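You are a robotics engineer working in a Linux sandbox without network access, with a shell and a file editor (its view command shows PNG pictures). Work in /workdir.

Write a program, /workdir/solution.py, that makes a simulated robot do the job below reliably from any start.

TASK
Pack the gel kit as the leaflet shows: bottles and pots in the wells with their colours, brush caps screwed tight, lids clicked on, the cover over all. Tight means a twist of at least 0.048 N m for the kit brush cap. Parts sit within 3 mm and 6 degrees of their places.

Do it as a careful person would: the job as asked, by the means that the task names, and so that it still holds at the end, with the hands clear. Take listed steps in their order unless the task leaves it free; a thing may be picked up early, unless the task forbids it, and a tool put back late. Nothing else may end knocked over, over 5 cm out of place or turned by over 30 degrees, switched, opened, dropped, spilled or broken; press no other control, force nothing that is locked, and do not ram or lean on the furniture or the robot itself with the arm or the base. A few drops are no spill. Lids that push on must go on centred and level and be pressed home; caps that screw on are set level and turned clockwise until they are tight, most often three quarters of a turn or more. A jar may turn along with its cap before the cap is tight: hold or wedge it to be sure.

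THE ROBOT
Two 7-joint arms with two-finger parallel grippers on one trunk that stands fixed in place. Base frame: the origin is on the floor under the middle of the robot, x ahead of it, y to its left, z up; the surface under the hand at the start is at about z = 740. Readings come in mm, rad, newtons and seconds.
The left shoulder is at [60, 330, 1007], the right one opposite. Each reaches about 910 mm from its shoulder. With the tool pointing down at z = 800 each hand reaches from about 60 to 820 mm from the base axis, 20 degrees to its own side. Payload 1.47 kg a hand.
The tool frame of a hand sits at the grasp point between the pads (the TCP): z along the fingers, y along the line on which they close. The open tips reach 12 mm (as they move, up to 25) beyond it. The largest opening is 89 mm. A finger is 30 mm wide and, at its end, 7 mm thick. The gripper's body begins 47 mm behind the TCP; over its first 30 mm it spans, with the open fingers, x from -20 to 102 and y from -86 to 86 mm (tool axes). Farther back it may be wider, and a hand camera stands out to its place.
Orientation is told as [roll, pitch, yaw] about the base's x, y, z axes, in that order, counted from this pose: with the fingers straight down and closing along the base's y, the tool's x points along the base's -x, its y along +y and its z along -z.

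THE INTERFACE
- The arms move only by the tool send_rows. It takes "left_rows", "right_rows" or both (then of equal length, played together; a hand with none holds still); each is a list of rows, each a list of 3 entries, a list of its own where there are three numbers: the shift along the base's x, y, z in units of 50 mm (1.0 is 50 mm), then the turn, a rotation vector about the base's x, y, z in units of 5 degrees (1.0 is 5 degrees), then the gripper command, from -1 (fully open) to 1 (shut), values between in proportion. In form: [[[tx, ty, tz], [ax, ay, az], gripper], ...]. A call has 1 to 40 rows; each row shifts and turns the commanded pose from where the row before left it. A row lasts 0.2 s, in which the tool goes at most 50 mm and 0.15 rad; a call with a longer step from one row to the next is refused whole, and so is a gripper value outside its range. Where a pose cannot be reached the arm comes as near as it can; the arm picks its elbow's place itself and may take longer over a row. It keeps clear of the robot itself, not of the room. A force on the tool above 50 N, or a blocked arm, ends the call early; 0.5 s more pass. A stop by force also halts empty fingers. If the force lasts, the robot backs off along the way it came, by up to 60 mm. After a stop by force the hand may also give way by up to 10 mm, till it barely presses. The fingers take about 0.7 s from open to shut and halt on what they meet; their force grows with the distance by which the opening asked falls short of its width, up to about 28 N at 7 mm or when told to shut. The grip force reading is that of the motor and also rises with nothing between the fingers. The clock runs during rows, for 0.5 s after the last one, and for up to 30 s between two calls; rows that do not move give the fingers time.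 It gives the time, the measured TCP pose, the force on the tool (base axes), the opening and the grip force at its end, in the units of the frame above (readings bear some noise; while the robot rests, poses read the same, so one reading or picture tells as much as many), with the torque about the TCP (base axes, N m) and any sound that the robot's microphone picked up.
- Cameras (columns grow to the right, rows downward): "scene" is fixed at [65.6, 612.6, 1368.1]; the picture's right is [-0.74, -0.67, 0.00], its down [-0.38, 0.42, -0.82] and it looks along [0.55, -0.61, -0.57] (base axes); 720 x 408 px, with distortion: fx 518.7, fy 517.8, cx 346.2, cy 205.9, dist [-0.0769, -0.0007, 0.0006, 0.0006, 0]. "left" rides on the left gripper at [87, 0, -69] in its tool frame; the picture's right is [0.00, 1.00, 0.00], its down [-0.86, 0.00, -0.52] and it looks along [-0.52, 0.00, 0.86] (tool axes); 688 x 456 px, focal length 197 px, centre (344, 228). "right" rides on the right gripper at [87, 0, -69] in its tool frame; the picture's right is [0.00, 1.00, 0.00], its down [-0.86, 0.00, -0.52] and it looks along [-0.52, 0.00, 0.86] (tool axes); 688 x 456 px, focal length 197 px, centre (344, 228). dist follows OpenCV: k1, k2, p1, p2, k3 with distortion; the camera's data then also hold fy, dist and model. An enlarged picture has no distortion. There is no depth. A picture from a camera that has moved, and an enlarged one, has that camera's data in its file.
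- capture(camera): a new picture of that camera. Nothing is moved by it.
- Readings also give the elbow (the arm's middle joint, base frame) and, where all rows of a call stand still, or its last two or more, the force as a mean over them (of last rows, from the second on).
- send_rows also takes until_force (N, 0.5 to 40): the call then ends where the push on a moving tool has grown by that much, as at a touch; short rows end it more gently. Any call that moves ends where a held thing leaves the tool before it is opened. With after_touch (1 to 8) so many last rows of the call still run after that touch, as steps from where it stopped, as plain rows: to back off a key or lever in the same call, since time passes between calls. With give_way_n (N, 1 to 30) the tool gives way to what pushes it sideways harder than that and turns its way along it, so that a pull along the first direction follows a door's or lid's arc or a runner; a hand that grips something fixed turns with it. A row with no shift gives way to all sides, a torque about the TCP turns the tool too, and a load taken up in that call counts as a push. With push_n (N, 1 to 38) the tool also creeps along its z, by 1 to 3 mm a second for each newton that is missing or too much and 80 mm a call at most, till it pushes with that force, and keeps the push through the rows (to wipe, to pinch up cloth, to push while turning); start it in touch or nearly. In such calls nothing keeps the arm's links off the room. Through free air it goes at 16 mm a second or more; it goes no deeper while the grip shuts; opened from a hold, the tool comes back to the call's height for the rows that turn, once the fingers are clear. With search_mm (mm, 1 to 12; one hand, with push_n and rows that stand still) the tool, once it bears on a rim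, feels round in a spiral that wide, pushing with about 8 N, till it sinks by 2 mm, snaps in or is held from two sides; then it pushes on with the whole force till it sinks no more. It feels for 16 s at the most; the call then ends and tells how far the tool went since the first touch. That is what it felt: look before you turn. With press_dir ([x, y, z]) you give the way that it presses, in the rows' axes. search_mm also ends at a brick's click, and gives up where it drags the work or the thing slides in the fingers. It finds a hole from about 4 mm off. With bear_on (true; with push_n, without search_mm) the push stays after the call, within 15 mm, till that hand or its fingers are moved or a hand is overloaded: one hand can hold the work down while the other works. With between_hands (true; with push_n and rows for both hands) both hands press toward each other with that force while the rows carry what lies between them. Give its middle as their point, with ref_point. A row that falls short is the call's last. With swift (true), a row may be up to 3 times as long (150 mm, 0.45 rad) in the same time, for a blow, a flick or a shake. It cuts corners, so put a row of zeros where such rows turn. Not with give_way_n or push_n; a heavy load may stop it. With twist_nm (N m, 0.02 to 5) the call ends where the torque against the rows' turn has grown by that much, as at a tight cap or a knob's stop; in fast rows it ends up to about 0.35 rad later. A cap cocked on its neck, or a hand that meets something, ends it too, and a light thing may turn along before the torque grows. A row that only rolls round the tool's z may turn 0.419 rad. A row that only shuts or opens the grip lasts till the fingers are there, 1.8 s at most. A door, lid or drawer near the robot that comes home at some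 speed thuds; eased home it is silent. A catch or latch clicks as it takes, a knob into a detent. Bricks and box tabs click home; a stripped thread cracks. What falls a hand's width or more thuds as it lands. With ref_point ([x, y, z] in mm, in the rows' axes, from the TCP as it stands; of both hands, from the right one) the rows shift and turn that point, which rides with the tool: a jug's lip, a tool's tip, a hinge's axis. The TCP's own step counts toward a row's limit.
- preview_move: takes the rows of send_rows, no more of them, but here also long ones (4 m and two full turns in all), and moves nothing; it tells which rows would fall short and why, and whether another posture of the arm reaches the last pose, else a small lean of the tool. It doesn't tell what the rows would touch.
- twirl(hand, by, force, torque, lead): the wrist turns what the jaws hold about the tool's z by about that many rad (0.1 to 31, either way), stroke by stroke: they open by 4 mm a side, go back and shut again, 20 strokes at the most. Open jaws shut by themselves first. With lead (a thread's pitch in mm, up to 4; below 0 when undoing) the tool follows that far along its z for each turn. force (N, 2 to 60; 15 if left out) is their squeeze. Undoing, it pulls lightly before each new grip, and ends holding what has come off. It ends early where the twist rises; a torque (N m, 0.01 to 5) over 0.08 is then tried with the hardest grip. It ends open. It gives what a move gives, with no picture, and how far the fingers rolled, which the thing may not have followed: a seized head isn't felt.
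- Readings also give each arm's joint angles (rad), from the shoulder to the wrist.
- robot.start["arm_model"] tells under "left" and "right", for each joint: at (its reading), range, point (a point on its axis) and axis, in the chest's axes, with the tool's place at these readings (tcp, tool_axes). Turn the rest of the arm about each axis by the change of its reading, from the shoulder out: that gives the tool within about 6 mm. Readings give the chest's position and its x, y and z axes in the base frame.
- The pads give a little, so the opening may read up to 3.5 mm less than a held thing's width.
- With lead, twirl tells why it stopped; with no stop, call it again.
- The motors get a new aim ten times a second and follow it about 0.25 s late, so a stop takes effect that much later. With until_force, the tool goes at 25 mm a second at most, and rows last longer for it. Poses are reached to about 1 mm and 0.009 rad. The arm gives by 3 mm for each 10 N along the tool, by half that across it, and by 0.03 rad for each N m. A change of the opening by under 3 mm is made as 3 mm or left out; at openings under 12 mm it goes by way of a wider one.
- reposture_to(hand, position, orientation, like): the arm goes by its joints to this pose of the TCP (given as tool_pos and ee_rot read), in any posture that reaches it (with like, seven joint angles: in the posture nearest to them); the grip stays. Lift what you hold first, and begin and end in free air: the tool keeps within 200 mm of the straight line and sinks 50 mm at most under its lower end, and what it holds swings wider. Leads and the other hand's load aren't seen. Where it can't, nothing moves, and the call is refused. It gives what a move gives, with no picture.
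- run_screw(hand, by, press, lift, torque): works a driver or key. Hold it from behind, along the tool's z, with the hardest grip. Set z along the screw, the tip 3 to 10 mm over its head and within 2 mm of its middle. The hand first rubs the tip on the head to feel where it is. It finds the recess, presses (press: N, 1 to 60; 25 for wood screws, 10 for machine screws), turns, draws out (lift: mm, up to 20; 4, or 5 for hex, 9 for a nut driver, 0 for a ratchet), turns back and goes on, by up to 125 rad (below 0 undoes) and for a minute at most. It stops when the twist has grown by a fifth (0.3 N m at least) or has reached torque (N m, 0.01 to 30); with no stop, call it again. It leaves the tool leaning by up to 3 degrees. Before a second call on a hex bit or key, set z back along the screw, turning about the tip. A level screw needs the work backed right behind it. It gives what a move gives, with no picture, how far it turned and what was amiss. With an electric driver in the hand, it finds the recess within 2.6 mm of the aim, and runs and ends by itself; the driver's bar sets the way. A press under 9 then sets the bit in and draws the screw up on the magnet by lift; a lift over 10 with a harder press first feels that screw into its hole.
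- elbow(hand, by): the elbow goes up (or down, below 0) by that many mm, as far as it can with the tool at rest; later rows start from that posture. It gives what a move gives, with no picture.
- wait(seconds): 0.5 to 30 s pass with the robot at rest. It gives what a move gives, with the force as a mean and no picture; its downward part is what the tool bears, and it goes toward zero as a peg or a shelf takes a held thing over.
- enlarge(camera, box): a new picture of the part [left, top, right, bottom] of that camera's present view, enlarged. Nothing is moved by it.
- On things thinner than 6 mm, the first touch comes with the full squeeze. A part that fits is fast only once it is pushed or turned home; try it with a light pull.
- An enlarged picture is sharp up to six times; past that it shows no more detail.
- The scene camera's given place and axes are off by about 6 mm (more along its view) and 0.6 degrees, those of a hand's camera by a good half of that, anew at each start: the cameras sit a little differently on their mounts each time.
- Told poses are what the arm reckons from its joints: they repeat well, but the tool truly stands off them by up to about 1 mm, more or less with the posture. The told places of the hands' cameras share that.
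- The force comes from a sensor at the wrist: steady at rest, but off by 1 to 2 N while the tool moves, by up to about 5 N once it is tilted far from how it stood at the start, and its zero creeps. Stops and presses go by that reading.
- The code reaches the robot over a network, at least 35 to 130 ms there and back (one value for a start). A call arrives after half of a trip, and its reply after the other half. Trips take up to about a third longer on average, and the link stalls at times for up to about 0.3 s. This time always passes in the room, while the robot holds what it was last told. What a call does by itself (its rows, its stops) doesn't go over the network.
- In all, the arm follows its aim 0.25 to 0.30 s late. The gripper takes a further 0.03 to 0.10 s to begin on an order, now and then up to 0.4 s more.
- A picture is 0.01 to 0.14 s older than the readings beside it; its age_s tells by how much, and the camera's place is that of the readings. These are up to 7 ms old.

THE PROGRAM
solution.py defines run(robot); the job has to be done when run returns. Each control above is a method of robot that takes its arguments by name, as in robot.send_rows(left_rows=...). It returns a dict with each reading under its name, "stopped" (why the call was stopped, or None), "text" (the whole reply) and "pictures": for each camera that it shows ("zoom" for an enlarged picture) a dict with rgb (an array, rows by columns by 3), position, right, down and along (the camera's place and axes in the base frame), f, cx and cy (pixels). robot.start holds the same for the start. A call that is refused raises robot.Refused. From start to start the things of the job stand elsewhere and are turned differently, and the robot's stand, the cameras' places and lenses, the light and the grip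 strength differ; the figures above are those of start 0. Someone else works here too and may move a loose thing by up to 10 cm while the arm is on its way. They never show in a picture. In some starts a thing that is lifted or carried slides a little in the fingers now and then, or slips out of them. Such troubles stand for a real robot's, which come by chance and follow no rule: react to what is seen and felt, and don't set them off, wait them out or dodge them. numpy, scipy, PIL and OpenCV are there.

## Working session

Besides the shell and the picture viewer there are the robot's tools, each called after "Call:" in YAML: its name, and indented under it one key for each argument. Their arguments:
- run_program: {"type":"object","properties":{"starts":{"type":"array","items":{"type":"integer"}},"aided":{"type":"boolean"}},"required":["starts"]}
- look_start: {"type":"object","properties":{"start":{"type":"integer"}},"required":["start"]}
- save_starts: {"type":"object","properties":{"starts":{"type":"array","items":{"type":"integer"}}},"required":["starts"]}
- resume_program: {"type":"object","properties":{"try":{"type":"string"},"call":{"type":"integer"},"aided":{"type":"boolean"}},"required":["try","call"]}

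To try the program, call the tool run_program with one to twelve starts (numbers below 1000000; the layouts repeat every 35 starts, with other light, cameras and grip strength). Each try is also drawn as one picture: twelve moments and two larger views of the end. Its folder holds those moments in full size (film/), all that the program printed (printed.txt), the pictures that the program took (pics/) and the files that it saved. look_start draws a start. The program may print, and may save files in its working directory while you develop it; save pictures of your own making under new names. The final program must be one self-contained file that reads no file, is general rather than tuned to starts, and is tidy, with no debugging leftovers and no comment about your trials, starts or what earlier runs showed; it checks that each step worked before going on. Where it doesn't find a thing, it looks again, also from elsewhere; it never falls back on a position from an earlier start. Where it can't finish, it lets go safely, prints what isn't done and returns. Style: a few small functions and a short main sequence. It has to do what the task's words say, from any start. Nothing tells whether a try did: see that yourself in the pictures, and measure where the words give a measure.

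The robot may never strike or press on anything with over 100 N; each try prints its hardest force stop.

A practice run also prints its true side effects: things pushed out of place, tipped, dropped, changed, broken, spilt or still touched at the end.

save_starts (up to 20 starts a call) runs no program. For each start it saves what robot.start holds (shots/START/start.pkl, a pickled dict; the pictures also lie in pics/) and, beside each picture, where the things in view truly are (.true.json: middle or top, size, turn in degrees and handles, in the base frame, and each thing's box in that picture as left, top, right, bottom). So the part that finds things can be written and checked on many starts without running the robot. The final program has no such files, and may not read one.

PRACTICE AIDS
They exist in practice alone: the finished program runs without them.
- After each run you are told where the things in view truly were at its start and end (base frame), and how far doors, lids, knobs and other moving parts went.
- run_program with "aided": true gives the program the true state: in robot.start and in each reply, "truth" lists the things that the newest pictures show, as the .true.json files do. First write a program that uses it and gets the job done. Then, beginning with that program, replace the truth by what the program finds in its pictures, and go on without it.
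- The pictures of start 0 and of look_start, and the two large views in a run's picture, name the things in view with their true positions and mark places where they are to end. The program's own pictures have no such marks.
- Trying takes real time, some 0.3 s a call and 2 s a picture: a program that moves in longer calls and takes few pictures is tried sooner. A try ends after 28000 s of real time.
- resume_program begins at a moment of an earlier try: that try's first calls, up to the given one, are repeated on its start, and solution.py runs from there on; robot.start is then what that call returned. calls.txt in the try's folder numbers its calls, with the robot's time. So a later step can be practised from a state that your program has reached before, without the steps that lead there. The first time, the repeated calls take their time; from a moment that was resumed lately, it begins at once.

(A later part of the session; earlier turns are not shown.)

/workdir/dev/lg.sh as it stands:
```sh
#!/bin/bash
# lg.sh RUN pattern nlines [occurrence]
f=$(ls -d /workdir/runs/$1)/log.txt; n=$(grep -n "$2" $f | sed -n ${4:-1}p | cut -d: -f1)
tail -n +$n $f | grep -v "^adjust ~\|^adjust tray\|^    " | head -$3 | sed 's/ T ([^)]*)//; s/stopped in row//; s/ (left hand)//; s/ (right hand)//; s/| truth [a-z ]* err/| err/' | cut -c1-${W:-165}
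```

Call:
run_program:
  starts: [0,1,2,3,4,5,6,7,8,9,10,11]
  aided: true

```text
start 0: the program did not end by itself; ended at 98 s after 68 calls; force stops 0; side effects: none; picture: runs/016_start0/film.png
truly, at the start (base frame, mm): red kit bottle middle [585.0, 329.0, 760.0], turned 0.0 degrees; pink kit bottle middle [539.0, 182.0, 760.0], turned -94.0 degrees; purple kit bottle middle [424.0, 214.0, 760.0], turned 140.0 degrees; teal kit bottle middle [426.0, 274.0, 760.0], turned -95.0 degrees; gold glitter pot middle [680.0, -462.0, 755.0], turned -138.0 degrees; silver glitter pot middle [434.0, -205.0, 755.0], turned 15.0 degrees; blue glitter pot middle [591.0, -265.0, 755.0], turned -81.0 degrees; buffing block middle [629.0, -339.0, 768.0], turned 86.0 degrees; mini emery board middle [506.0, 73.0, 757.0], turned -103.0 degrees; mini emery board middle [483.0, -29.0, 757.0], turned -103.0 degrees; clear kit cover middle [705.0, 276.0, 786.0], turned 101.0 degrees; kit brush cap middle [453.0, -394.0, 748.0], turned -172.0 degrees; kit brush cap middle [512.0, -217.0, 749.0], turned 120.0 degrees; kit brush cap middle [558.0, -423.0, 749.0], turned -44.0 degrees; kit brush cap middle [584.0, -179.0, 749.0], turned -155.0 degrees; pot lid middle [745.0, -85.0, 745.0], turned 34.0 degrees
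truly, at the end (base frame, mm): red kit bottle middle [585.0, 329.0, 760.0], turned 0.0 degrees; pink kit bottle middle [539.0, 182.0, 760.0], turned -94.0 degrees; purple kit bottle middle [424.0, 214.0, 760.0], turned 140.0 degrees; teal kit bottle middle [426.0, 274.0, 760.0], turned -95.0 degrees; gold glitter pot middle [680.0, -462.0, 755.0], turned -138.0 degrees; silver glitter pot middle [434.0, -205.0, 755.0], turned 15.0 degrees; blue glitter pot middle [591.0, -265.0, 755.0], turned -81.0 degrees; buffing block middle [629.0, -339.0, 768.0], turned 86.0 degrees; mini emery board middle [506.0, 73.0, 757.0], turned -103.0 degrees; mini emery board middle [483.0, -29.0, 757.0], turned -103.0 degrees; clear kit cover middle [705.0, 276.0, 786.0], turned 101.0 degrees; kit brush cap middle [453.0, -394.0, 748.0], turned -172.0 degrees; kit brush cap middle [512.0, -217.0, 749.0], turned 120.0 degrees; kit brush cap middle [558.0, -423.0, 749.0], turned -44.0 degrees; kit brush cap middle [584.0, -179.0, 749.0], turned -155.0 degrees; pot lid middle [745.0, -85.0, 745.0], turned 34.0 degrees

start 1: the program did not end by itself; ended at 92 s after 67 calls; force stops 0; side effects: none; picture: runs/016_start1/film.png
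truly, at the start (base frame, mm): red kit bottle middle [607.0, 150.0, 760.0], turned -150.0 degrees; pink kit bottle middle [521.0, 307.0, 760.0], turned 67.0 degrees; purple kit bottle middle [525.0, 31.0, 760.0], turned 79.0 degrees; teal kit bottle middle [412.0, 102.0, 760.0], turned -101.0 degrees; gold glitter pot middle [449.0, -171.0, 755.0], turned 134.0 degrees; silver glitter pot middle [582.0, -208.0, 755.0], turned 37.0 degrees; blue glitter pot middle [606.0, -275.0, 755.0], turned -92.0 degrees; buffing block middle [632.0, -393.0, 768.0], turned 82.0 degrees; mini emery board middle [471.0, 132.0, 757.0], turned -90.0 degrees; mini emery board middle [471.0, 28.0, 757.0], turned -90.0 degrees; clear kit cover middle [680.0, 409.0, 786.0], turned -11.0 degrees; kit brush cap middle [784.0, -5.0, 749.0], turned -97.0 degrees; kit brush cap middle [481.0, -89.0, 749.0], turned 172.0 degrees; kit brush cap middle [522.0, -307.0, 749.0], turned -163.0 degrees; kit brush cap middle [766.0, -50.0, 749.0], turned -71.0 degrees; pot lid middle [747.0, -402.0, 745.0], turned -109.0 degrees
truly, at the end (base frame, mm): red kit bottle middle [607.0, 150.0, 760.0], turned -150.0 degrees; pink kit bottle middle [521.0, 307.0, 760.0], turned 67.0 degrees; purple kit bottle middle [525.0, 31.0, 760.0], turned 79.0 degrees; teal kit bottle middle [412.0, 102.0, 760.0], turned -101.0 degrees; gold glitter pot middle [449.0, -171.0, 755.0], turned 134.0 degrees; silver glitter pot middle [582.0, -208.0, 755.0], turned 37.0 degrees; blue glitter pot middle [606.0, -275.0, 755.0], turned -92.0 degrees; buffing block middle [632.0, -393.0, 768.0], turned 82.0 degrees; mini emery board middle [471.0, 132.0, 757.0], turned -90.0 degrees; mini emery board middle [471.0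, 28.0, 757.0], turned -90.0 degrees; clear kit cover middle [680.0, 409.0, 786.0], turned -11.0 degrees; kit brush cap middle [784.0, -5.0, 749.0], turned -97.0 degrees; kit brush cap middle [481.0, -89.0, 749.0], turned 172.0 degrees; kit brush cap middle [522.0, -307.0, 749.0], turned -163.0 degrees; kit brush cap middle [766.0, -50.0, 749.0], turned -71.0 degrees; pot lid middle [747.0, -402.0, 745.0], turned -109.0 degrees

start 2: the program did not end by itself; ended at 91 s after 67 calls; force stops 0; side effects: none; picture: runs/016_start2/film.png
truly, at the start (base frame, mm): red kit bottle middle [546.0, 138.0, 760.0], turned -75.0 degrees; pink kit bottle middle [479.0, 186.0, 760.0], turned 53.0 degrees; purple kit bottle middle [427.0, 169.0, 760.0], turned -131.0 degrees; teal kit bottle middle [522.0, 40.0, 760.0], turned 120.0 degrees; gold glitter pot middle [735.0, -45.0, 755.0], turned 96.0 degrees; silver glitter pot middle [542.0, -326.0, 755.0], turned -156.0 degrees; blue glitter pot middle [528.0, -225.0, 755.0], turned -125.0 degrees; buffing block middle [673.0, -199.0, 768.0], turned -7.0 degrees; mini emery board middle [434.0, 11.0, 757.0], turned -88.0 degrees; mini emery board middle [438.0, -93.0, 757.0], turned -88.0 degrees; clear kit cover middle [671.0, 297.0, 786.0], turned 87.0 degrees; kit brush cap middle [490.0, -280.0, 749.0], turned -95.0 degrees; kit brush cap middle [536.0, -81.0, 749.0], turned -137.0 degrees; kit brush cap middle [533.0, -154.0, 749.0], turned 179.0 degrees; kit brush cap middle [431.0, -215.0, 749.0], turned -175.0 degrees; pot lid middle [776.0, -193.0, 745.0], turned 43.0 degrees
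truly, at the end (base frame, mm): red kit bottle middle [546.0, 138.0, 760.0], turned -75.0 degrees; pink kit bottle middle [479.0, 186.0, 760.0], turned 53.0 degrees; purple kit bottle middle [427.0, 169.0, 760.0], turned -131.0 degrees; teal kit bottle middle [522.0, 40.0, 760.0], turned 120.0 degrees; gold glitter pot middle [735.0, -45.0, 755.0], turned 96.0 degrees; silver glitter pot middle [542.0, -326.0, 755.0], turned -156.0 degrees; blue glitter pot middle [528.0, -225.0, 755.0], turned -125.0 degrees; buffing block middle [673.0, -199.0, 768.0], turned -7.0 degrees; mini emery board middle [434.0, 11.0, 757.0], turned -88.0 degrees; mini emery board middle [438.0, -93.0, 757.0], turned -88.0 degrees; clear kit cover middle [671.0, 297.0, 786.0], turned 87.0 degrees; kit brush cap middle [490.0, -280.0, 749.0], turned -95.0 degrees; kit brush cap middle [536.0, -81.0, 749.0], turned -137.0 degrees; kit brush cap middle [533.0, -154.0, 749.0], turned 179.0 degrees; kit brush cap middle [431.0, -215.0, 749.0], turned -175.0 degrees; pot lid middle [776.0, -193.0, 745.0], turned 43.0 degrees

start 3: the program ran to its end; ended at 2748 s after 1512 calls; force stops 0; side effects: none; picture: runs/016_start3/film.png
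truly, at the start (base frame, mm): red kit bottle middle [456.0, 102.0, 760.0], turned 27.0 degrees; pink kit bottle middle [571.0, 313.0, 760.0], turned 42.0 degrees; purple kit bottle middle [845.0, 232.0, 760.0], turned -175.0 degrees; teal kit bottle middle [781.0, 52.0, 760.0], turned 164.0 degrees; gold glitter pot middle [640.0, -435.0, 755.0], turned -167.0 degrees; silver glitter pot middle [579.0, 2.0, 755.0], turned 88.0 degrees; blue glitter pot middle [671.0, -243.0, 755.0], turned 39.0 degrees; buffing block middle [684.0, -185.0, 768.0], turned 93.0 degrees; mini emery board middle [515.0, 82.0, 757.0], turned -90.0 degrees; mini emery board middle [515.0, -22.0, 757.0], turned -90.0 degrees; clear kit cover middle [756.0, 393.0, 786.0], turned 176.0 degrees; kit brush cap middle [525.0, -297.0, 749.0], turned 166.0 degrees; kit brush cap middle [601.0, -225.0, 749.0], turned 139.0 degrees; kit brush cap middle [825.0, -33.0, 749.0], turned -54.0 degrees; kit brush cap middle [838.0, -151.0, 749.0], turned -95.0 degrees; pot lid middle [830.0, -245.0, 745.0], turned -70.0 degrees
truly, at the end (base frame, mm): red kit bottle middle [717.0, 70.0, 772.0], turned -92.0 degrees; pink kit bottle middle [718.0, 22.0, 772.0], turned -93.0 degrees; purple kit bottle middle [718.0, -26.0, 772.0], turned -93.0 degrees; teal kit bottle middle [719.0, -74.0, 772.0], turned -93.0 degrees; gold glitter pot middle [670.0, 70.0, 767.0], turned -129.0 degrees; silver glitter pot middle [672.0, 22.0, 767.0], turned 124.0 degrees; blue glitter pot middle [673.0, -26.0, 767.0], turned 38.0 degrees; buffing block middle [673.0, -74.0, 779.0], turned 91.0 degrees; mini emery board middle [630.0, 43.0, 765.0], turned -89.0 degrees; mini emery board middle [631.0, -51.0,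 770.0], turned -88.0 degrees; clear kit cover middle [678.0, -2.0, 798.0], turned 91.0 degrees; kit brush cap middle [717.0, 70.0, 787.0], turned -91.0 degrees; kit brush cap middle [718.0, 22.0, 787.0], turned 84.0 degrees; kit brush cap middle [719.0, -74.0, 787.0], turned 75.0 degrees; kit brush cap middle [718.0, -26.0, 787.0], turned 66.0 degrees; pot lid middle [673.0, -26.0, 781.0], turned -99.0 degrees
cap on the red bottle: a part is not where it was seen
cap on the red bottle: a part is not where it was seen
cap on the red bottle: a part is not where it was seen
cap on the pink bottle: the part does not go in
right emery board: the part does not go in
right emery board: the part does not go in
The kit is packed.
clock 2748 wall 4576 cpu 977 calls 1512

start 4: the program ran to its end; ended at 2175 s after 1283 calls; force stops 0; side effects: none; picture: runs/016_start4/film.png
truly, at the start (base frame, mm): red kit bottle middle [610.0, 161.0, 760.0], turned 70.0 degrees; pink kit bottle middle [526.0, 98.0, 760.0], turned -123.0 degrees; purple kit bottle middle [488.0, 268.0, 760.0], turned 103.0 degrees; teal kit bottle middle [517.0, 197.0, 760.0], turned 0.0 degrees; gold glitter pot middle [441.0, -322.0, 755.0], turned -58.0 degrees; silver glitter pot middle [795.0, -110.0, 755.0], turned 162.0 degrees; blue glitter pot middle [512.0, -260.0, 755.0], turned 39.0 degrees; buffing block middle [526.0, -7.0, 768.0], turned -78.0 degrees; mini emery board middle [430.0, 17.0, 757.0], turned -79.0 degrees; mini emery board middle [450.0, -85.0, 757.0], turned -79.0 degrees; clear kit cover middle [644.0, 359.0, 786.0], turned -109.0 degrees; kit brush cap middle [653.0, -256.0, 749.0], turned 12.0 degrees; kit brush cap middle [793.0, -16.0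, 749.0], turned 124.0 degrees; kit brush cap middle [812.0, -242.0, 749.0], turned 31.0 degrees; kit brush cap middle [636.0, -470.0, 749.0], turned -19.0 degrees; pot lid middle [757.0, 80.0, 745.0], turned -50.0 degrees
truly, at the end (base frame, mm): red kit bottle middle [670.0, 70.0, 772.0], turned -94.0 degrees; pink kit bottle middle [670.0, 22.0, 772.0], turned -94.0 degrees; purple kit bottle middle [670.0, -26.0, 772.0], turned -94.0 degrees; teal kit bottle middle [670.0, -74.0, 772.0], turned -94.0 degrees; gold glitter pot middle [623.0, 71.0, 767.0], turned -34.0 degrees; silver glitter pot middle [624.0, 22.0, 767.0], turned 131.0 degrees; blue glitter pot middle [624.0, -26.0, 767.0], turned 23.0 degrees; buffing block middle [526.0, -7.0, 768.0], turned -78.0 degrees; mini emery board middle [430.0, 17.0, 757.0], turned -79.0 degrees; mini emery board middle [450.0, -85.0, 757.0], turned -79.0 degrees; clear kit cover middle [644.0, 359.0, 786.0], turned -109.0 degrees; kit brush cap middle [670.0, 22.0, 787.0], turned 95.0 degrees; kit brush cap middle [670.0, -74.0, 787.0], turned -19.0 degrees; kit brush cap middle [670.0, -26.0, 787.0], turned 120.0 degrees; kit brush cap middle [670.0, 70.0, 787.0], turned 99.0 degrees; pot lid middle [757.0, 80.0, 745.0], turned -50.0 degrees
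purple bottle: the part slipped out of the fingers
lid on the silver pot: the part does not go in
lid on the silver pot: the part does not go in
lid on the silver pot: the part does not go in
lid on the silver pot: the part does not go in
lid on the silver pot: the part does not go in
lid on the silver pot: the part does not go in
Gave up: too many setbacks
Not done: lid on the silver pot, lid on the blue pot, left emery board, right emery board, buffing block, cover
clock 2175 wall 3474 cpu 527 calls 1283

start 5: the program ran to its end; ended at 2126 s after 1276 calls; force stops 0; side effects: none; picture: runs/016_start5/film.png
truly, at the start (base frame, mm): red kit bottle middle [391.0, 304.0, 760.0], turned -106.0 degrees; pink kit bottle middle [476.0, 183.0, 760.0], turned -25.0 degrees; purple kit bottle middle [474.0, 286.0, 760.0], turned 177.0 degrees; teal kit bottle middle [373.0, 36.0, 760.0], turned 110.0 degrees; gold glitter pot middle [707.0, -25.0, 755.0], turned -96.0 degrees; silver glitter pot middle [443.0, -262.0, 755.0], turned -164.0 degrees; blue glitter pot middle [747.0, -188.0, 755.0], turned -6.0 degrees; buffing block middle [385.0, -424.0, 768.0], turned 56.0 degrees; mini emery board middle [453.0, 59.0, 757.0], turned -96.0 degrees; mini emery board middle [442.0, -44.0, 757.0], turned -96.0 degrees; clear kit cover middle [632.0, 142.0, 786.0], turned -14.0 degrees; kit brush cap middle [403.0, -382.0, 749.0], turned -101.0 degrees; kit brush cap middle [768.0, -54.0, 749.0], turned 11.0 degrees; kit brush cap middle [697.0, -114.0, 749.0], turned 48.0 degrees; kit brush cap middle [676.0, -194.0, 749.0], turned 173.0 degrees; pot lid middle [536.0, -564.0, 745.0], turned 68.0 degrees
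truly, at the end (base frame, mm): red kit bottle middle [621.0, -28.0, 772.0], turned -94.0 degrees; pink kit bottle middle [620.0, -76.0, 772.0], turned -94.0 degrees; purple kit bottle middle [620.0, -124.0, 772.0], turned -94.0 degrees; teal kit bottle middle [620.0, -172.0, 772.0], turned -94.0 degrees; gold glitter pot middle [575.0, -28.0, 767.0], turned -136.0 degrees; silver glitter pot middle [575.0, -75.0, 767.0], turned 174.0 degrees; blue glitter pot middle [575.0, -123.0, 767.0], turned -34.0 degrees; buffing block middle [563.0, -172.0, 779.0], turned 90.0 degrees; mini emery board middle [533.0, -146.0, 765.0], turned -90.0 degrees; mini emery board middle [533.0, -53.0, 765.0], turned -90.0 degrees; clear kit cover middle [632.0, 142.0, 786.0], turned -14.0 degrees; kit brush cap middle [620.0, -124.0, 787.0], turned -5.0 degrees; kit brush cap middle [620.0, -172.0, 787.0], turned 4.0 degrees; kit brush cap middle [620.0, -76.0, 787.0], turned 149.0 degrees; kit brush cap middle [621.0, -28.0, 787.0], turned -18.0 degrees; pot lid middle [575.0, -123.0, 781.0], turned 170.0 degrees
buffing block: the part does not go in
buffing block: a part is not where it was seen
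buffing block: the part does not go in
buffing block: there is no room for the fingers
buffing block: the part does not go in
buffing block: there is no room for the fingers
Gave up: too many setbacks
Not done: buffing block, cover
clock 2126 wall 3288 cpu 517 calls 1276

start 6: the program ran to its end; ended at 2457 s after 1198 calls; force stops 0; side effects: none; picture: runs/016_start6/film.png
truly, at the start (base frame, mm): red kit bottle middle [551.0, 429.0, 760.0], turned 68.0 degrees; pink kit bottle middle [471.0, 436.0, 760.0], turned 22.0 degrees; purple kit bottle middle [744.0, 8.0, 760.0], turned -29.0 degrees; teal kit bottle middle [519.0, 80.0, 760.0], turned -29.0 degrees; gold glitter pot middle [525.0, -59.0, 755.0], turned 31.0 degrees; silver glitter pot middle [490.0, -201.0, 755.0], turned 137.0 degrees; blue glitter pot middle [498.0, -404.0, 755.0], turned -79.0 degrees; buffing block middle [488.0, -114.0, 768.0], turned 38.0 degrees; mini emery board middle [465.0, 82.0, 757.0], turned -90.0 degrees; mini emery board middle [465.0, -22.0, 757.0], turned -90.0 degrees; clear kit cover middle [615.0, 256.0, 786.0], turned -72.0 degrees; kit brush cap middle [904.0, -225.0, 749.0], turned 43.0 degrees; kit brush cap middle [664.0, -166.0, 749.0], turned 4.0 degrees; kit brush cap middle [548.0, -267.0, 749.0], turned 159.0 degrees; kit brush cap middle [780.0, -177.0, 749.0], turned 159.0 degrees; pot lid middle [468.0, -323.0, 745.0], turned -138.0 degrees
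truly, at the end (base frame, mm): red kit bottle middle [671.0, 72.0, 772.0], turned -94.0 degrees; pink kit bottle middle [671.0, 24.0, 772.0], turned -94.0 degrees; purple kit bottle middle [671.0, -24.0, 772.0], turned -94.0 degrees; teal kit bottle middle [670.0, -72.0, 772.0], turned -94.0 degrees; gold glitter pot middle [625.0, 72.0, 767.0], turned 26.0 degrees; silver glitter pot middle [624.0, 24.0, 767.0], turned 130.0 degrees; blue glitter pot middle [625.0, -24.0, 767.0], turned -55.0 degrees; buffing block middle [488.0, -114.0, 768.0], turned 38.0 degrees; mini emery board middle [465.0, 82.0, 757.0], turned -90.0 degrees; mini emery board middle [465.0, -22.0, 757.0], turned -90.0 degrees; clear kit cover middle [615.0, 256.0, 786.0], turned -72.0 degrees; kit brush cap middle [670.0, -72.0, 787.0], turned -18.0 degrees; kit brush cap middle [671.0, 24.0, 787.0], turned 47.0 degrees; kit brush cap middle [671.0, 72.0, 787.0], turned 21.0 degrees; kit brush cap middle [671.0, -24.0, 787.0], turned -22.0 degrees; pot lid middle [625.0, 72.0, 781.0], turned -136.0 degrees
pink bottle: the fingers did not close on the part
lid on the silver pot: the part slipped out of the fingers
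lid on the blue pot: the part does not go in
lid on the blue pot: a part is not where it was seen
lid on the blue pot: the part does not go in
lid on the blue pot: the part does not go in
lid on the blue pot: the part does not go in
lid on the blue pot: the part does not go in
Gave up: too many setbacks
Not done: lid on the blue pot, left emery board, right emery board, buffing block, cover
clock 2457 wall 3811 cpu 507 calls 1198

start 7: the program ran to its end; ended at 160 s after 87 calls; force stops 0; side effects: gk gel red broken; picture: runs/016_start7/film.png
truly, at the start (base frame, mm): red kit bottle middle [658.0, 376.0, 760.0], turned 66.0 degrees; pink kit bottle middle [571.0, 129.0, 760.0], turned -45.0 degrees; purple kit bottle middle [611.0, -221.0, 760.0], turned 70.0 degrees; teal kit bottle middle [421.0, 271.0, 760.0], turned -55.0 degrees; gold glitter pot middle [643.0, -461.0, 755.0], turned -113.0 degrees; silver glitter pot middle [614.0, -369.0, 755.0], turned -133.0 degrees; blue glitter pot middle [633.0, -281.0, 755.0], turned 116.0 degrees; buffing block middle [450.0, -334.0, 768.0], turned 143.0 degrees; mini emery board middle [448.0, -51.0, 757.0], turned -89.0 degrees; mini emery board middle [450.0, -155.0, 757.0], turned -89.0 degrees; clear kit cover middle [716.0, 209.0, 786.0], turned 80.0 degrees; kit brush cap middle [568.0, -480.0, 749.0], turned -109.0 degrees; kit brush cap middle [746.0, -171.0, 749.0], turned -171.0 degrees; kit brush cap middle [459.0, -272.0, 749.0], turned -179.0 degrees; kit brush cap middle [706.0, -199.0, 749.0], turned -16.0 degrees; pot lid middle [895.0, -305.0, 745.0], turned -101.0 degrees
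truly, at the end (base frame, mm): red kit bottle middle [12900.0, -860.0, -59981.0], turned -21.0 degrees; pink kit bottle middle [571.0, 129.0, 760.0], turned -45.0 degrees; purple kit bottle middle [611.0, -221.0, 760.0], turned 70.0 degrees; teal kit bottle middle [421.0, 271.0, 760.0], turned -55.0 degrees; gold glitter pot middle [643.0, -461.0, 755.0], turned -113.0 degrees; silver glitter pot middle [614.0, -369.0, 755.0], turned -133.0 degrees; blue glitter pot middle [633.0, -281.0, 755.0], turned 116.0 degrees; buffing block middle [450.0, -334.0, 768.0], turned 143.0 degrees; mini emery board middle [448.0, -51.0, 757.0], turned -89.0 degrees; mini emery board middle [450.0, -155.0, 757.0], turned -89.0 degrees; clear kit cover middle [716.0, 209.0, 786.0], turned 80.0 degrees; kit brush cap middle [568.0, -480.0, 749.0], turned -109.0 degrees; kit brush cap middle [746.0, -171.0, 749.0], turned -171.0 degrees; kit brush cap middle [459.0, -272.0, 749.0], turned -179.0 degrees; kit brush cap middle [706.0, -199.0, 749.0], turned -16.0 degrees; pot lid middle [895.0, -305.0, 745.0], turned -101.0 degrees
Gave up: it found no way there; nothing moved
Not done: red bottle, pink bottle, purple bottle, teal bottle, cap on the red bottle, cap on the pink bottle, cap on the purple bottle, cap on the teal bottle, gold pot, silver pot, blue pot, lid on the gold pot, lid on the silver pot, lid on the blue pot, left emery board, right emery board, buffing block, cover
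clock 160 wall 435 cpu 39 calls 87

start 8: the program ran to its end; ended at 1570 s after 830 calls; force stops 0; side effects: none; picture: runs/016_start8/film.png
truly, at the start (base frame, mm): red kit bottle middle [627.0, -52.0, 760.0], turned 42.0 degrees; pink kit bottle middle [623.0, 33.0, 760.0], turned -98.0 degrees; purple kit bottle middle [544.0, 155.0, 760.0], turned -55.0 degrees; teal kit bottle middle [615.0, 166.0, 760.0], turned 82.0 degrees; gold glitter pot middle [603.0, -441.0, 755.0], turned -30.0 degrees; silver glitter pot middle [749.0, -334.0, 755.0], turned 16.0 degrees; blue glitter pot middle [858.0, -18.0, 755.0], turned -54.0 degrees; buffing block middle [613.0, -153.0, 768.0], turned 70.0 degrees; mini emery board middle [558.0, 17.0, 757.0], turned -91.0 degrees; mini emery board middle [557.0, -87.0, 757.0], turned -91.0 degrees; clear kit cover middle [743.0, 197.0, 786.0], turned -105.0 degrees; kit brush cap middle [565.0, -311.0, 749.0], turned -156.0 degrees; kit brush cap middle [731.0, -233.0, 749.0], turned -70.0 degrees; kit brush cap middle [863.0, -135.0, 749.0], turned 100.0 degrees; kit brush cap middle [914.0, -361.0, 749.0], turned -39.0 degrees; pot lid middle [598.0, -222.0, 745.0], turned -108.0 degrees
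truly, at the end (base frame, mm): red kit bottle middle [770.0, 20.0, 772.0], turned -95.0 degrees; pink kit bottle middle [770.0, -28.0, 772.0], turned -95.0 degrees; purple kit bottle middle [769.0, -76.0, 772.0], turned -95.0 degrees; teal kit bottle middle [769.0, -124.0, 772.0], turned -95.0 degrees; gold glitter pot middle [724.0, 21.0, 767.0], turned -48.0 degrees; silver glitter pot middle [724.0, -28.0, 767.0], turned 8.0 degrees; blue glitter pot middle [858.0, -18.0, 755.0], turned -54.0 degrees; buffing block middle [613.0, -153.0, 768.0], turned 70.0 degrees; mini emery board middle [558.0, 17.0, 757.0], turned -91.0 degrees; mini emery board middle [557.0, -87.0, 757.0], turned -91.0 degrees; clear kit cover middle [743.0, 197.0, 786.0], turned -105.0 degrees; kit brush cap middle [770.0, 20.0, 787.0], turned 12.0 degrees; kit brush cap middle [770.0, -28.0, 787.0], turned 74.0 degrees; kit brush cap middle [769.0, -76.0, 787.0], turned 0.0 degrees; kit brush cap middle [769.0, -124.0, 787.0], turned 102.0 degrees; pot lid middle [598.0, -222.0, 745.0], turned -108.0 degrees
cap on the teal bottle: the cap does not get tight
blue pot: no part for it is in sight and in reach
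blue pot: no part for it is in sight and in reach
blue pot: no part for it is in sight and in reach
blue pot: no part for it is in sight and in reach
blue pot: no part for it is in sight and in reach
blue pot: no part for it is in sight and in reach
Gave up: too many setbacks
Not done: blue pot, lid on the gold pot, lid on the silver pot, lid on the blue pot, left emery board, right emery board, buffing block, cover
clock 1570 wall 3138 cpu 656 calls 830

start 9: the program ran to its end; ended at 1602 s after 903 calls; force stops 0; side effects: none; picture: runs/016_start9/film.png
truly, at the start (base frame, mm): red kit bottle middle [552.0, 364.0, 760.0], turned 82.0 degrees; pink kit bottle middle [534.0, 273.0, 760.0], turned 55.0 degrees; purple kit bottle middle [472.0, 252.0, 760.0], turned 63.0 degrees; teal kit bottle middle [566.0, 459.0, 760.0], turned -35.0 degrees; gold glitter pot middle [509.0, -279.0, 755.0], turned 111.0 degrees; silver glitter pot middle [607.0, -322.0, 755.0], turned -44.0 degrees; blue glitter pot middle [725.0, -405.0, 755.0], turned 81.0 degrees; buffing block middle [478.0, 101.0, 768.0], turned -143.0 degrees; mini emery board middle [543.0, 163.0, 757.0], turned -86.0 degrees; mini emery board middle [549.0, 60.0, 757.0], turned -86.0 degrees; clear kit cover middle [671.0, 281.0, 786.0], turned 90.0 degrees; kit brush cap middle [831.0, -51.0, 749.0], turned -23.0 degrees; kit brush cap middle [517.0, -177.0, 749.0], turned -102.0 degrees; kit brush cap middle [752.0, -93.0, 749.0], turned -102.0 degrees; kit brush cap middle [682.0, -206.0, 749.0], turned -126.0 degrees; pot lid middle [549.0, -104.0, 745.0], turned -130.0 degrees
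truly, at the end (base frame, mm): red kit bottle middle [720.0, 122.0, 772.0], turned -94.0 degrees; pink kit bottle middle [719.0, 73.0, 772.0], turned -90.0 degrees; purple kit bottle middle [720.0, 25.0, 772.0], turned -91.0 degrees; teal kit bottle middle [720.0, -22.0, 772.0], turned -91.0 degrees; gold glitter pot middle [509.0, -279.0, 755.0], turned 111.0 degrees; silver glitter pot middle [607.0, -322.0, 755.0], turned -44.0 degrees; blue glitter pot middle [725.0, -405.0, 755.0], turned 81.0 degrees; buffing block middle [478.0, 101.0, 768.0], turned -143.0 degrees; mini emery board middle [543.0, 163.0, 757.0], turned -86.0 degrees; mini emery board middle [549.0, 60.0, 757.0], turned -86.0 degrees; clear kit cover middle [671.0, 281.0, 786.0], turned 90.0 degrees; kit brush cap middle [831.0, -51.0, 749.0], turned -23.0 degrees; kit brush cap middle [720.0, 122.0, 787.0], turned 33.0 degrees; kit brush cap middle [752.0, -93.0, 749.0], turned -102.0 degrees; kit brush cap middle [720.0, 71.0, 796.0], turned -106.0 degrees; pot lid middle [549.0, -104.0, 745.0], turned -130.0 degrees
cap on the pink bottle: a part is not where it was seen
cap on the pink bottle: a part is not where it was seen
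cap on the pink bottle: a part is not where it was seen
cap on the pink bottle: a part is not where it was seen
cap on the pink bottle: a part is not where it was seen
cap on the pink bottle: a part is not where it was seen
Gave up: too many setbacks
Not done: cap on the pink bottle, cap on the purple bottle, cap on the teal bottle, gold pot, silver pot, blue pot, lid on the gold pot, lid on the silver pot, lid on the blue pot, left emery board, right emery board, buffing block, cover
clock 1602 wall 3548 cpu 1024 calls 903

start 10: the program ran to its end; ended at 1721 s after 839 calls; force stops 0; side effects: none; picture: runs/016_start10/film.png
truly, at the start (base frame, mm): red kit bottle middle [302.0, 268.0, 760.0], turned -65.0 degrees; pink kit bottle middle [609.0, 545.0, 760.0], turned 37.0 degrees; purple kit bottle middle [268.0, 384.0, 760.0], turned -16.0 degrees; teal kit bottle middle [340.0, 428.0, 760.0], turned 114.0 degrees; gold glitter pot middle [277.0, -56.0, 755.0], turned 35.0 degrees; silver glitter pot middle [457.0, -95.0, 755.0], turned -125.0 degrees; blue glitter pot middle [605.0, 188.0, 755.0], turned 116.0 degrees; buffing block middle [465.0, -8.0, 768.0], turned -44.0 degrees; mini emery board middle [272.0, 141.0, 757.0], turned -87.0 degrees; mini emery board middle [278.0, 37.0, 757.0], turned -87.0 degrees; clear kit cover middle [462.0, 396.0, 786.0], turned -85.0 degrees; kit brush cap middle [576.0, -285.0, 749.0], turned 23.0 degrees; kit brush cap middle [743.0, -225.0, 749.0], turned -65.0 degrees; kit brush cap middle [400.0, -188.0, 749.0], turned 143.0 degrees; kit brush cap middle [635.0, 4.0, 749.0], turned -69.0 degrees; pot lid middle [648.0, 118.0, 745.0], turned 22.0 degrees
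truly, at the end (base frame, mm): red kit bottle middle [521.0, 221.0, 772.0], turned -94.0 degrees; pink kit bottle middle [520.0, 173.0, 772.0], turned -94.0 degrees; purple kit bottle middle [520.0, 125.0, 772.0], turned -94.0 degrees; teal kit bottle middle [520.0, 77.0, 772.0], turned -94.0 degrees; gold glitter pot middle [476.0, 221.0, 767.0], turned 78.0 degrees; silver glitter pot middle [475.0, 173.0, 767.0], turned -77.0 degrees; blue glitter pot middle [474.0, 126.0, 767.0], turned 134.0 degrees; buffing block middle [465.0, -8.0, 768.0], turned -44.0 degrees; mini emery board middle [421.0, 98.0, 768.0], turned -90.0 degrees; mini emery board middle [433.0, 197.0, 765.0], turned -90.0 degrees; clear kit cover middle [462.0, 396.0, 786.0], turned -85.0 degrees; kit brush cap middle [520.0, 173.0, 787.0], turned 148.0 degrees; kit brush cap middle [520.0, 125.0, 787.0], turned 105.0 degrees; kit brush cap middle [521.0, 221.0, 787.0], turned 64.0 degrees; kit brush cap middle [520.0, 77.0, 787.0], turned -28.0 degrees; pot lid middle [476.0, 221.0, 781.0], turned 44.0 degrees
right emery board: the part does not go in
right emery board: no part for it is in sight and in reach
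right emery board: no part for it is in sight and in reach
right emery board: no part for it is in sight and in reach
right emery board: no part for it is in sight and in reach
right emery board: no part for it is in sight and in reach
Gave up: too many setbacks
Not done: right emery board, buffing block, cover
clock 1721 wall 2792 cpu 327 calls 839

start 11: the program ran to its end; ended at 2424 s after 1335 calls; force stops 0; side effects: none; picture: runs/016_start11/film.png
truly, at the start (base frame, mm): red kit bottle middle [717.0, 168.0, 760.0], turned -153.0 degrees; pink kit bottle middle [370.0, 357.0, 760.0], turned -4.0 degrees; purple kit bottle middle [515.0, 598.0, 760.0], turned 49.0 degrees; teal kit bottle middle [696.0, 260.0, 760.0], turned -105.0 degrees; gold glitter pot middle [498.0, -187.0, 755.0], turned -167.0 degrees; silver glitter pot middle [473.0, 72.0, 755.0], turned -177.0 degrees; blue glitter pot middle [538.0, -282.0, 755.0], turned -118.0 degrees; buffing block middle [446.0, -34.0, 768.0], turned 54.0 degrees; mini emery board middle [460.0, 284.0, 757.0], turned -105.0 degrees; mini emery board middle [432.0, 184.0, 757.0], turned -105.0 degrees; clear kit cover middle [666.0, 475.0, 786.0], turned -72.0 degrees; kit brush cap middle [427.0, -168.0, 749.0], turned -101.0 degrees; kit brush cap middle [579.0, -103.0, 749.0], turned 158.0 degrees; kit brush cap middle [735.0, -137.0, 749.0], turned 160.0 degrees; kit brush cap middle [474.0, -296.0, 749.0], turned 111.0 degrees; pot lid middle [421.0, -107.0, 745.0], turned 164.0 degrees
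truly, at the end (base frame, mm): red kit bottle middle [620.0, 171.0, 772.0], turned -94.0 degrees; pink kit bottle middle [620.0, 123.0, 772.0], turned -94.0 degrees; purple kit bottle middle [620.0, 75.0, 772.0], turned -94.0 degrees; teal kit bottle middle [620.0, 27.0, 772.0], turned -94.0 degrees; gold glitter pot middle [573.0, 171.0, 767.0], turned -139.0 degrees; silver glitter pot middle [575.0, 123.0, 767.0], turned -152.0 degrees; blue glitter pot middle [574.0, 75.0, 767.0], turned -122.0 degrees; buffing block middle [574.0, 28.0, 779.0], turned 90.0 degrees; mini emery board middle [532.0, 51.0, 765.0], turned 90.0 degrees; mini emery board middle [532.0, 145.0, 765.0], turned -89.0 degrees; clear kit cover middle [579.0, 99.0, 798.0], turned -90.0 degrees; kit brush cap middle [620.0, 171.0, 787.0], turned -158.0 degrees; kit brush cap middle [620.0, 123.0, 787.0], turned -1.0 degrees; kit brush cap middle [620.0, 27.0, 787.0], turned -116.0 degrees; kit brush cap middle [620.0, 75.0, 787.0], turned 108.0 degrees; pot lid middle [574.0, 75.0, 781.0], turned 130.0 degrees
cap on the teal bottle: the part slipped out of the fingers
cap on the teal bottle: the cap does not get tight
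cap on the teal bottle: the cap does not get tight
cap on the teal bottle: the cap does not get tight
cap on the teal bottle: the cap is not between the fingers
The kit is packed.
clock 2424 wall 4200 cpu 842 calls 1335
```

```bash
cd /workdir; free -m; cat /sys/fs/cgroup/memory.max /sys/fs/cgroup/memory.events /sys/fs/cgroup/memory.peak 2>/dev/null; cat runs/016_start0/printed.txt | tail -3; tail -2 runs/016_start0/log.txt | cut -c1-200; du -sh runs; df -h /workdir | tail -1; echo; W=230 dev/lg.sh 016_start7 "==== red" 40
```

```text
               total        used        free      shared  buff/cache   available
Mem:            3984         332        3618          13         264        3651
Swap:              0           0           0
sweep 
find_leaflet (831.3 -2.2 742.0) y-175.2 t60.0 0.3s
1.7G	runs
/dev/vda        252G  3.2G   78G   4% /

deliver ==== red bottle t88 call 67
  #68 t121 r 7 (299.3 -450.8 1019.5) (0.2 20.3 -179.9) F (-0.1 0.1 0.1) gap 88.9 q (3 65 -31)
  #70 t125 l 17 (683.5 414.2 884.7) (0.0 -0.3 -175.7) F (-0.4 -0.1 -0.1) gap 88.9 q (-39 73 17)
  #71 view l (683.89 414.03 884.75) (-0.1 -0.3 184.3) bend 0.90 slack 80
refind bottle 0.22 moved (-0.11 0.45 -0.00) (-0.0 -0.0 -0.9) 0.1s
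confirm red bottle (659.0 375.6 740.0) y66.3 t0.0 | err (1.0 -0.4 -0.0) yaw 66.0 tilt 0
label_signs (nan 0.78 -0.16 nan)
find_label red bottle (659.0 375.6 740.0) y156.3 t0.0 | err (1.0 -0.4 -0.0) yaw 66.0 tilt 0
plan_for red bottle 3.7 left grasp (659.0 375.6 783.3) (-0 -0 246) open 38 hold (0.0 0.0 43.3) -> red bottle 0.1s
pick 
  #73 t128 l 12 (658.4 375.1 838.4) (0.2 0.2 -113.5) F (-0.4 0.0 -0.4) gap 88.9 q (-32 59 81)
  #74 t129 l 1 (658.3 375.2 838.3) (0.2 0.2 -113.5) F (-0.3 0.2 -0.3) gap 38.0 q (-32 59 81)
  #75 view l (658.36 374.77 838.30) (0.1 0.2 246.5) bend 0.80 slack 120
refind bottle 0.37 moved (-0.87 -0.94 -0.00) (-0.0 -0.0 -2.5) 0.1s
confirm red bottle (658.1 374.7 740.0) y153.7 t0.0 | err (0.1 -1.3 -0.0) yaw 66.0 tilt 0
  #76 t130 l 1 (658.4 375.1 838.4) (0.2 0.2 -116.4) F (-0.2 0.1 -0.4) gap 38.0 q (-32 59 79)
  #77 t134 l 14 u (658.4 374.9 783.7) (0.2 0.2 -116.3) F (-0.1 0.1 -0.3) gap 38.0 q (-37 54 81)
  #78 t135 l 1 (658.5 375.0 784.3) (0.2 0.2 -116.3) F (-0.2 0.2 -0.2) gap 26.5 q (-37 54 81)
  #79 t136 l 2 (658.0 375.2 839.6) (0.2 0.2 -116.4) F (-0.6 -0.1 -0.8) gap 26.5 q (-32 59 79)
put 
  #80 preview left left hand would fall short: row 24 (row 24: joint 1 at its end (1 is at the shoulder); short by 5.0 mm and 0.035 rad; another posture of the arm reaches the last pose)
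  #81 t140 l 17 (299.6 449.3 1020.0) (0.0 19.8 -179.9) F (0.3 -0.1 -1.1) gap 26.5 q (28 73 -54)
  #82 reposture_to REFUSED it found no way there; nothing moved
  #83 t149 l 40 u (300.0 449.4 860.1) (0.0 19.8 -179.8) F (0.4 -0.3 -0.8) gap 26.5 q (50 44 -66)
  #84 t152 l 30 u (299.8 449.5 827.0) (0.0 19.8 -179.8) F (0.4 -0.1 -0.9) gap 26.5 q (41 25 -60) left hand out of reach, approached as far as the arm can: row 10 (row 10: the arm would meet the robot's body; short by 4.0 mm and 0.
  #85 t153 l 1 (299.8 449.5 827.1) (0.0 19.8 -179.8) F (0.3 -0.3 -0.6) gap 34.3 q (41 25 -60) heard: crash
  #86 t155 l 9 (299.4 449.9 1020.1) (-0.3 19.9 179.7) F (0.3 -0.2 -0.7) gap 34.3 q (32 75 -58)
  #87 t160 l reposture_to (299.9 450.3 1020.0) (0.0 20.1 180.0) F (0.3 0.0 -0.9) gap 34.3 q (-11 66 -17)
```

```bash
cd /workdir; cat > dev/sb.sh <<'E'
#!/bin/bash
# sb.sh RUN k nbefore : lines before the k-th setback
f=/workdir/runs/$1/log.txt; n=$(awk '/^!!/{if(!p)print NR; p=1; next}{p=0}' $f | sed -n ${2}p)
head -$n $f | grep -v "^adjust ~\|^adjust tray\|^    \|^sweep\|^find_leaflet" | tail -${3:-14} | sed 's/ T ([^)]*)//; s/ q ([^)]*)//; s/stopped in row//; s/ (left hand)//; s/ (right hand)//; s/| truth [a-z ]* err/| err/' | cut -c1-${W:-170}
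E
chmod +x dev/sb.sh; dev/sb.sh 016_start3 1 22; echo ...; dev/sb.sh 016_start3 2 8; echo; echo START9; dev/sb.sh 016_start9 1 22;  dev/sb.sh 016_start9 2 8
```

```text
check_hold (-13.43 -0.15 30.29) at (720.2 71.4 822.6) y-0.6 t0.2 | err (2.1 -1.6 -0.9) yaw -150.0 tilt 1
check_tray (680.3 0.1 739.8) y-0.7 t0.0
  #274 t481 r 1 (696.7 70.9 844.9) (-0.2 69.9 179.2) F (-1.6 -1.2 1.5) gap 16.8
  #275 view r (697.68 71.60 845.45) (-0.1 69.8 179.2) bend 0.60 slack 123
adjust cap 0.75 moved (0.10 0.06 -0.09) (0.1 -0.1 -0.0)
check_hold (-13.48 -0.21 30.41) at (721.6 71.6 822.3) y-0.6 t0.2 | err (1.5 -2.4 -1.2) yaw -150.0 tilt 1
check_tray (680.2 -0.1 739.9) y-0.6 t0.0
  #276 t482 r 1 (696.5 71.3 844.9) (1.7 70.2 -179.1) F (-1.7 -1.3 1.3) gap 16.8
insert 
  #277 t487 r 28 u (696.1 70.8 813.5) (1.7 70.2 -179.0) F (-1.7 -1.5 2.4) gap 16.8  24: touch
  #278 t488 r 1 (696.1 70.7 813.5) (1.7 70.2 -179.1) F (-1.6 -1.5 1.6) gap 26.1
  #279 t490 r 2 (696.1 70.9 867.4) (1.1 69.7 -179.6) F (-1.8 -1.4 1.1) gap 26.1
  #280 view r (697.77 71.86 869.02) (0.9 69.8 180.3) bend 0.61 slack 126
refind cap 0.12 moved (1.46 0.94 -0.00) (0.0 -0.0 -0.2) 0.1s
confirm white cap (722.5 72.4 786.5) y-0.8 t0.0 | err (3.4 -1.5 -5.0) yaw -150.0 tilt 8
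screw 
  #281 t496 r 26 (297.6 -450.0 1018.7) (0.1 20.4 -179.7) F (-0.3 -0.5 0.2) gap 26.1
  #283 t501 l 23 (722.6 72.7 861.5) (-0.4 5.2 -141.2) F (-0.3 -0.2 0.8) gap 88.4
  #284 t503 l 1 (722.8 73.1 862.0) (-0.2 5.1 -141.3) F (-0.1 -0.2 0.7) gap 29.0
  #285 view l (722.66 72.13 862.38) (-0.2 5.0 218.8) bend 0.95 slack 16
refind cap 0.03 moved (2.18 2.94 -0.00) (-0.0 0.0 7.6) 0.1s
!! confirm: a part is not where it was seen
...
deliver ==== cap on the red bottle t700 call 405
screw 
  #406 t732 r 8 (299.3 -450.5 1019.8) (0.1 20.1 179.6) F (0.2 -0.7 -0.3) gap 88.8
  #408 t738 l 23 (719.9 70.3 861.2) (-0.1 0.0 -141.6) F (0.1 -0.4 0.5) gap 88.8
  #409 t739 l 1 (720.0 70.7 861.5) (-0.1 0.0 -141.6) F (0.0 -0.2 0.6) gap 28.7
  #410 view l (720.25 70.08 861.53) (-0.1 0.0 218.4) bend 0.98 slack 7
refind cap 0.08 moved (-4.35 0.86 0.00) (0.0 -0.0 0.0) 0.2s
!! confirm: a part is not where it was seen

START9
check_hold (1.79 0.14 36.85) at (719.5 75.2 836.1) y89.3 t0.3 | err (-0.6 1.1 0.6) yaw -107.0 tilt 0
check_tray (678.9 50.1 739.7) y-0.5 t0.0
  #321 t547 r 1 (719.0 50.8 851.3) (-0.1 -40.0 89.8) F (-2.2 -2.3 0.4) gap 16.8
  #322 view r (718.84 51.63 851.45) (-0.1 -40.0 89.9) bend 0.84 slack 28
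adjust cap 0.88 moved (0.12 -0.06 0.01) (-0.0 -0.0 0.0)
check_hold (1.83 0.02 36.81) at (718.9 73.9 822.1) y89.8 t0.2 | err (-0.2 0.8 0.6) yaw -106.0 tilt 0
check_tray (678.9 50.0 739.8) y-0.4 t0.0
  #323 t548 r 1 (719.8 49.4 851.3) (0.4 -40.2 89.3) F (-1.7 -2.4 0.0) gap 16.8
insert 
  #324 t553 r 28 u (719.8 49.8 821.9) (0.3 -40.1 89.4) F (-2.4 -2.2 1.1) gap 16.8  23: touch
  #325 t554 r 1 (719.8 49.9 821.8) (0.3 -40.1 89.4) F (-2.3 -2.5 0.6) gap 26.1
  #326 t555 r 2 (719.5 50.2 876.7) (0.3 -40.1 89.3) F (-2.4 -2.0 0.8) gap 26.1
  #327 view r (719.66 51.72 877.72) (0.2 -40.1 89.5) bend 0.86 slack 26
refind cap 0.17 moved (1.94 -2.51 0.00) (0.0 0.0 7.1) 0.1s
confirm white cap (721.0 71.2 786.5) y96.8 t0.0 | err (1.0 0.1 -5.0) yaw -106.0 tilt 8
screw 
  #328 t561 r 26 (299.0 -451.3 1018.0) (-0.1 19.9 179.8) F (-0.5 1.4 1.0) gap 26.1
  #330 t566 l 23 (720.6 71.6 861.9) (0.0 0.0 -141.5) F (0.5 0.8 0.3) gap 28.9
  #331 t567 l 1 (721.1 71.8 861.2) (0.0 0.0 -141.4) F (0.2 1.0 0.1) gap 28.9
  #332 view l (721.45 71.43 861.19) (0.1 -0.0 218.6) bend 0.98 slack 7
refind cap 0.03 moved (-2.90 -2.93 0.00) (0.0 0.0 7.6) 0.1s
!! confirm: a part is not where it was seen
deliver ==== cap on the pink bottle t750 call 450
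screw 
  #451 t783 r 9 (300.3 -451.0 1019.3) (-0.2 20.0 179.7) F (-0.6 1.2 1.1) gap 88.5
  #453 t788 l 23 (719.8 75.0 864.1) (-0.1 0.1 -141.0) F (0.5 0.9 0.3) gap 88.9
  #454 t789 l 1 (719.6 74.7 863.6) (0.0 0.0 -141.1) F (0.5 0.8 0.2) gap 29.2
  #455 view l (720.44 74.42 863.55) (-0.0 -0.0 219.0) bend 0.98 slack 8
refind cap 0.05 moved (-2.77 -4.92 0.00) (0.0 -0.0 -7.3) 0.2s
!! confirm: a part is not where it was seen
```

```bash
cd /workdir; sed -i 's/grep -v "^adjust ~\\|^adjust tray\\|^    "/grep -v "^adjust \\|^    \\|^refind"/' dev/lg.sh; dev/lg.sh 016_start4 "==== lid on the gold" 26 | sed 's/ q ([^)]*)//' | grep "plan\|check\| u \|confirm"; echo;  dev/lg.sh 016_start4 "==== lid on the silver" 34 | sed 's/ q ([^)]*)//'| grep "plan\|check\| u \|confirm"; echo;  dev/lg.sh 016_start6 "==== lid on the blue" 34 | sed 's/ q ([^)]*)//'| grep "plan\|check\| u \|confirm"
```

```text
plan_for black lid 4.2 right grasp (528.5 -344.5 767.8) (-0 -0 180) open 46 hold (0.0 -0.0 27.8) -> lid on the gold pot 7.8s
confirm black lid (528.3 -345.4 740.0) y4.5 t0.0 | no truth near
  #638 t1187 r 14 u (528.9 -346.1 768.1) (-0.1 0.2 -175.5) F (0.0 -0.1 0.1) gap 46.4
check_hold (-0.44 0.57 27.77) at (624.0 71.5 800.5) y0.6 t0.2 | no truth near
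check_tray (630.0 -1.1 740.2) y0.2 t0.0
check_hold (-0.39 0.60 27.72) at (623.7 70.9 788.2) y0.0 t0.2 | no truth near
check_tray (629.8 -1.1 740.1) y0.2 t0.0
  #647 t1199 r 12 u (624.3 70.8 804.6) (-0.2 -0.2 -179.9) F (-0.2 0.1 0.8) gap 34.4  11: touch

plan_for black lid 3.9 right grasp (539.6 -180.3 767.8) (0 -0 195) open 46 hold (-0.0 0.0 27.8) -> lid on the silver pot 13.5s
confirm black lid (540.0 -181.2 740.0) y0.1 t0.0 | no truth near
  #676 t1246 r 14 u (539.8 -181.5 767.9) (0.0 -0.1 -164.6) F (0.2 -0.1 0.0) gap 46.4
check_hold (0.03 0.54 27.70) at (625.2 23.7 801.2) y30.1 t0.2 | no truth near
check_tray (630.2 -0.7 740.3) y0.2 t0.0
check_hold (0.16 0.57 27.60) at (624.1 23.2 787.8) y30.1 t0.1 | no truth near
check_tray (630.3 -0.6 740.4) y0.2 t0.0
  #685 t1256 r 12 u (623.9 22.6 809.4) (-0.1 0.0 -134.9) F (0.3 -0.3 0.1) gap 34.4  7: touch
  #687 t1259 r 12 u (624.3 22.9 809.4) (0.0 0.0 -134.9) F (0.4 -0.5 0.6) gap 34.4  7: touch
  #689 t1262 r 12 u (624.3 22.8 809.2) (-0.1 0.0 -134.8) F (0.2 0.1 0.9) gap 34.4  7: touch
  #691 t1265 r 12 u (623.3 24.3 809.7) (-0.1 0.0 -134.8) F (0.3 -0.3 0.8) gap 34.4  7: touch
  #693 t1268 r 12 u (623.0 22.5 809.7) (-0.1 0.0 -134.8) F (0.1 0.2 0.7) gap 34.4  8: touch
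  #695 t1271 r 12 u (622.5 21.7 809.1) (-0.1 0.1 -134.9) F (0.3 0.0 0.5) gap 34.0  7: touch

plan_for black lid 5.0 right grasp (759.4 -374.8 767.8) (0 -0 180) open 46 hold (-0.0 -0.0 27.8) -> lid on the blue pot 19.2s
confirm black lid (758.4 -375.1 740.0) y-0.8 t0.0 | no truth near
  #644 t1438 r 14 u (758.2 -375.3 768.0) (0.0 -0.1 179.5) F (0.3 -0.8 0.5) gap 46.5
check_hold (-0.41 0.38 27.65) at (625.8 -25.4 801.5) y89.1 t0.1 | no truth near
check_tray (631.5 -0.2 740.2) y-0.4 t0.0
check_hold (-0.43 0.36 27.59) at (625.3 -24.4 788.1) y89.6 t0.2 | no truth near
check_tray (631.4 -0.3 740.2) y-0.4 t0.0
  #653 t1453 r 12 u (625.2 -23.2 809.7) (0.0 0.2 -90.3) F (0.3 -0.6 1.0) gap 34.1  7: touch
  #655 t1457 r 12 u (625.1 -24.0 809.5) (0.0 0.2 -90.3) F (0.7 -0.6 0.6) gap 34.1  7: touch
  #657 t1461 r 12 u (624.9 -24.0 809.5) (0.0 0.2 -90.3) F (0.4 -0.8 0.9) gap 34.1  7: touch
  #659 t1464 r 12 u (624.2 -23.2 809.7) (0.0 0.2 -90.3) F (0.3 -0.7 0.8) gap 34.1  7: touch
  #661 t1468 r 12 u (623.5 -23.7 809.4) (0.0 0.2 -90.3) F (0.7 -0.8 0.9) gap 34.1  6: touch
  #663 t1472 r 12 u (624.3 -25.6 809.7) (0.0 0.2 -90.3) F (0.4 -0.9 1.2) gap 34.1  7: touch
```

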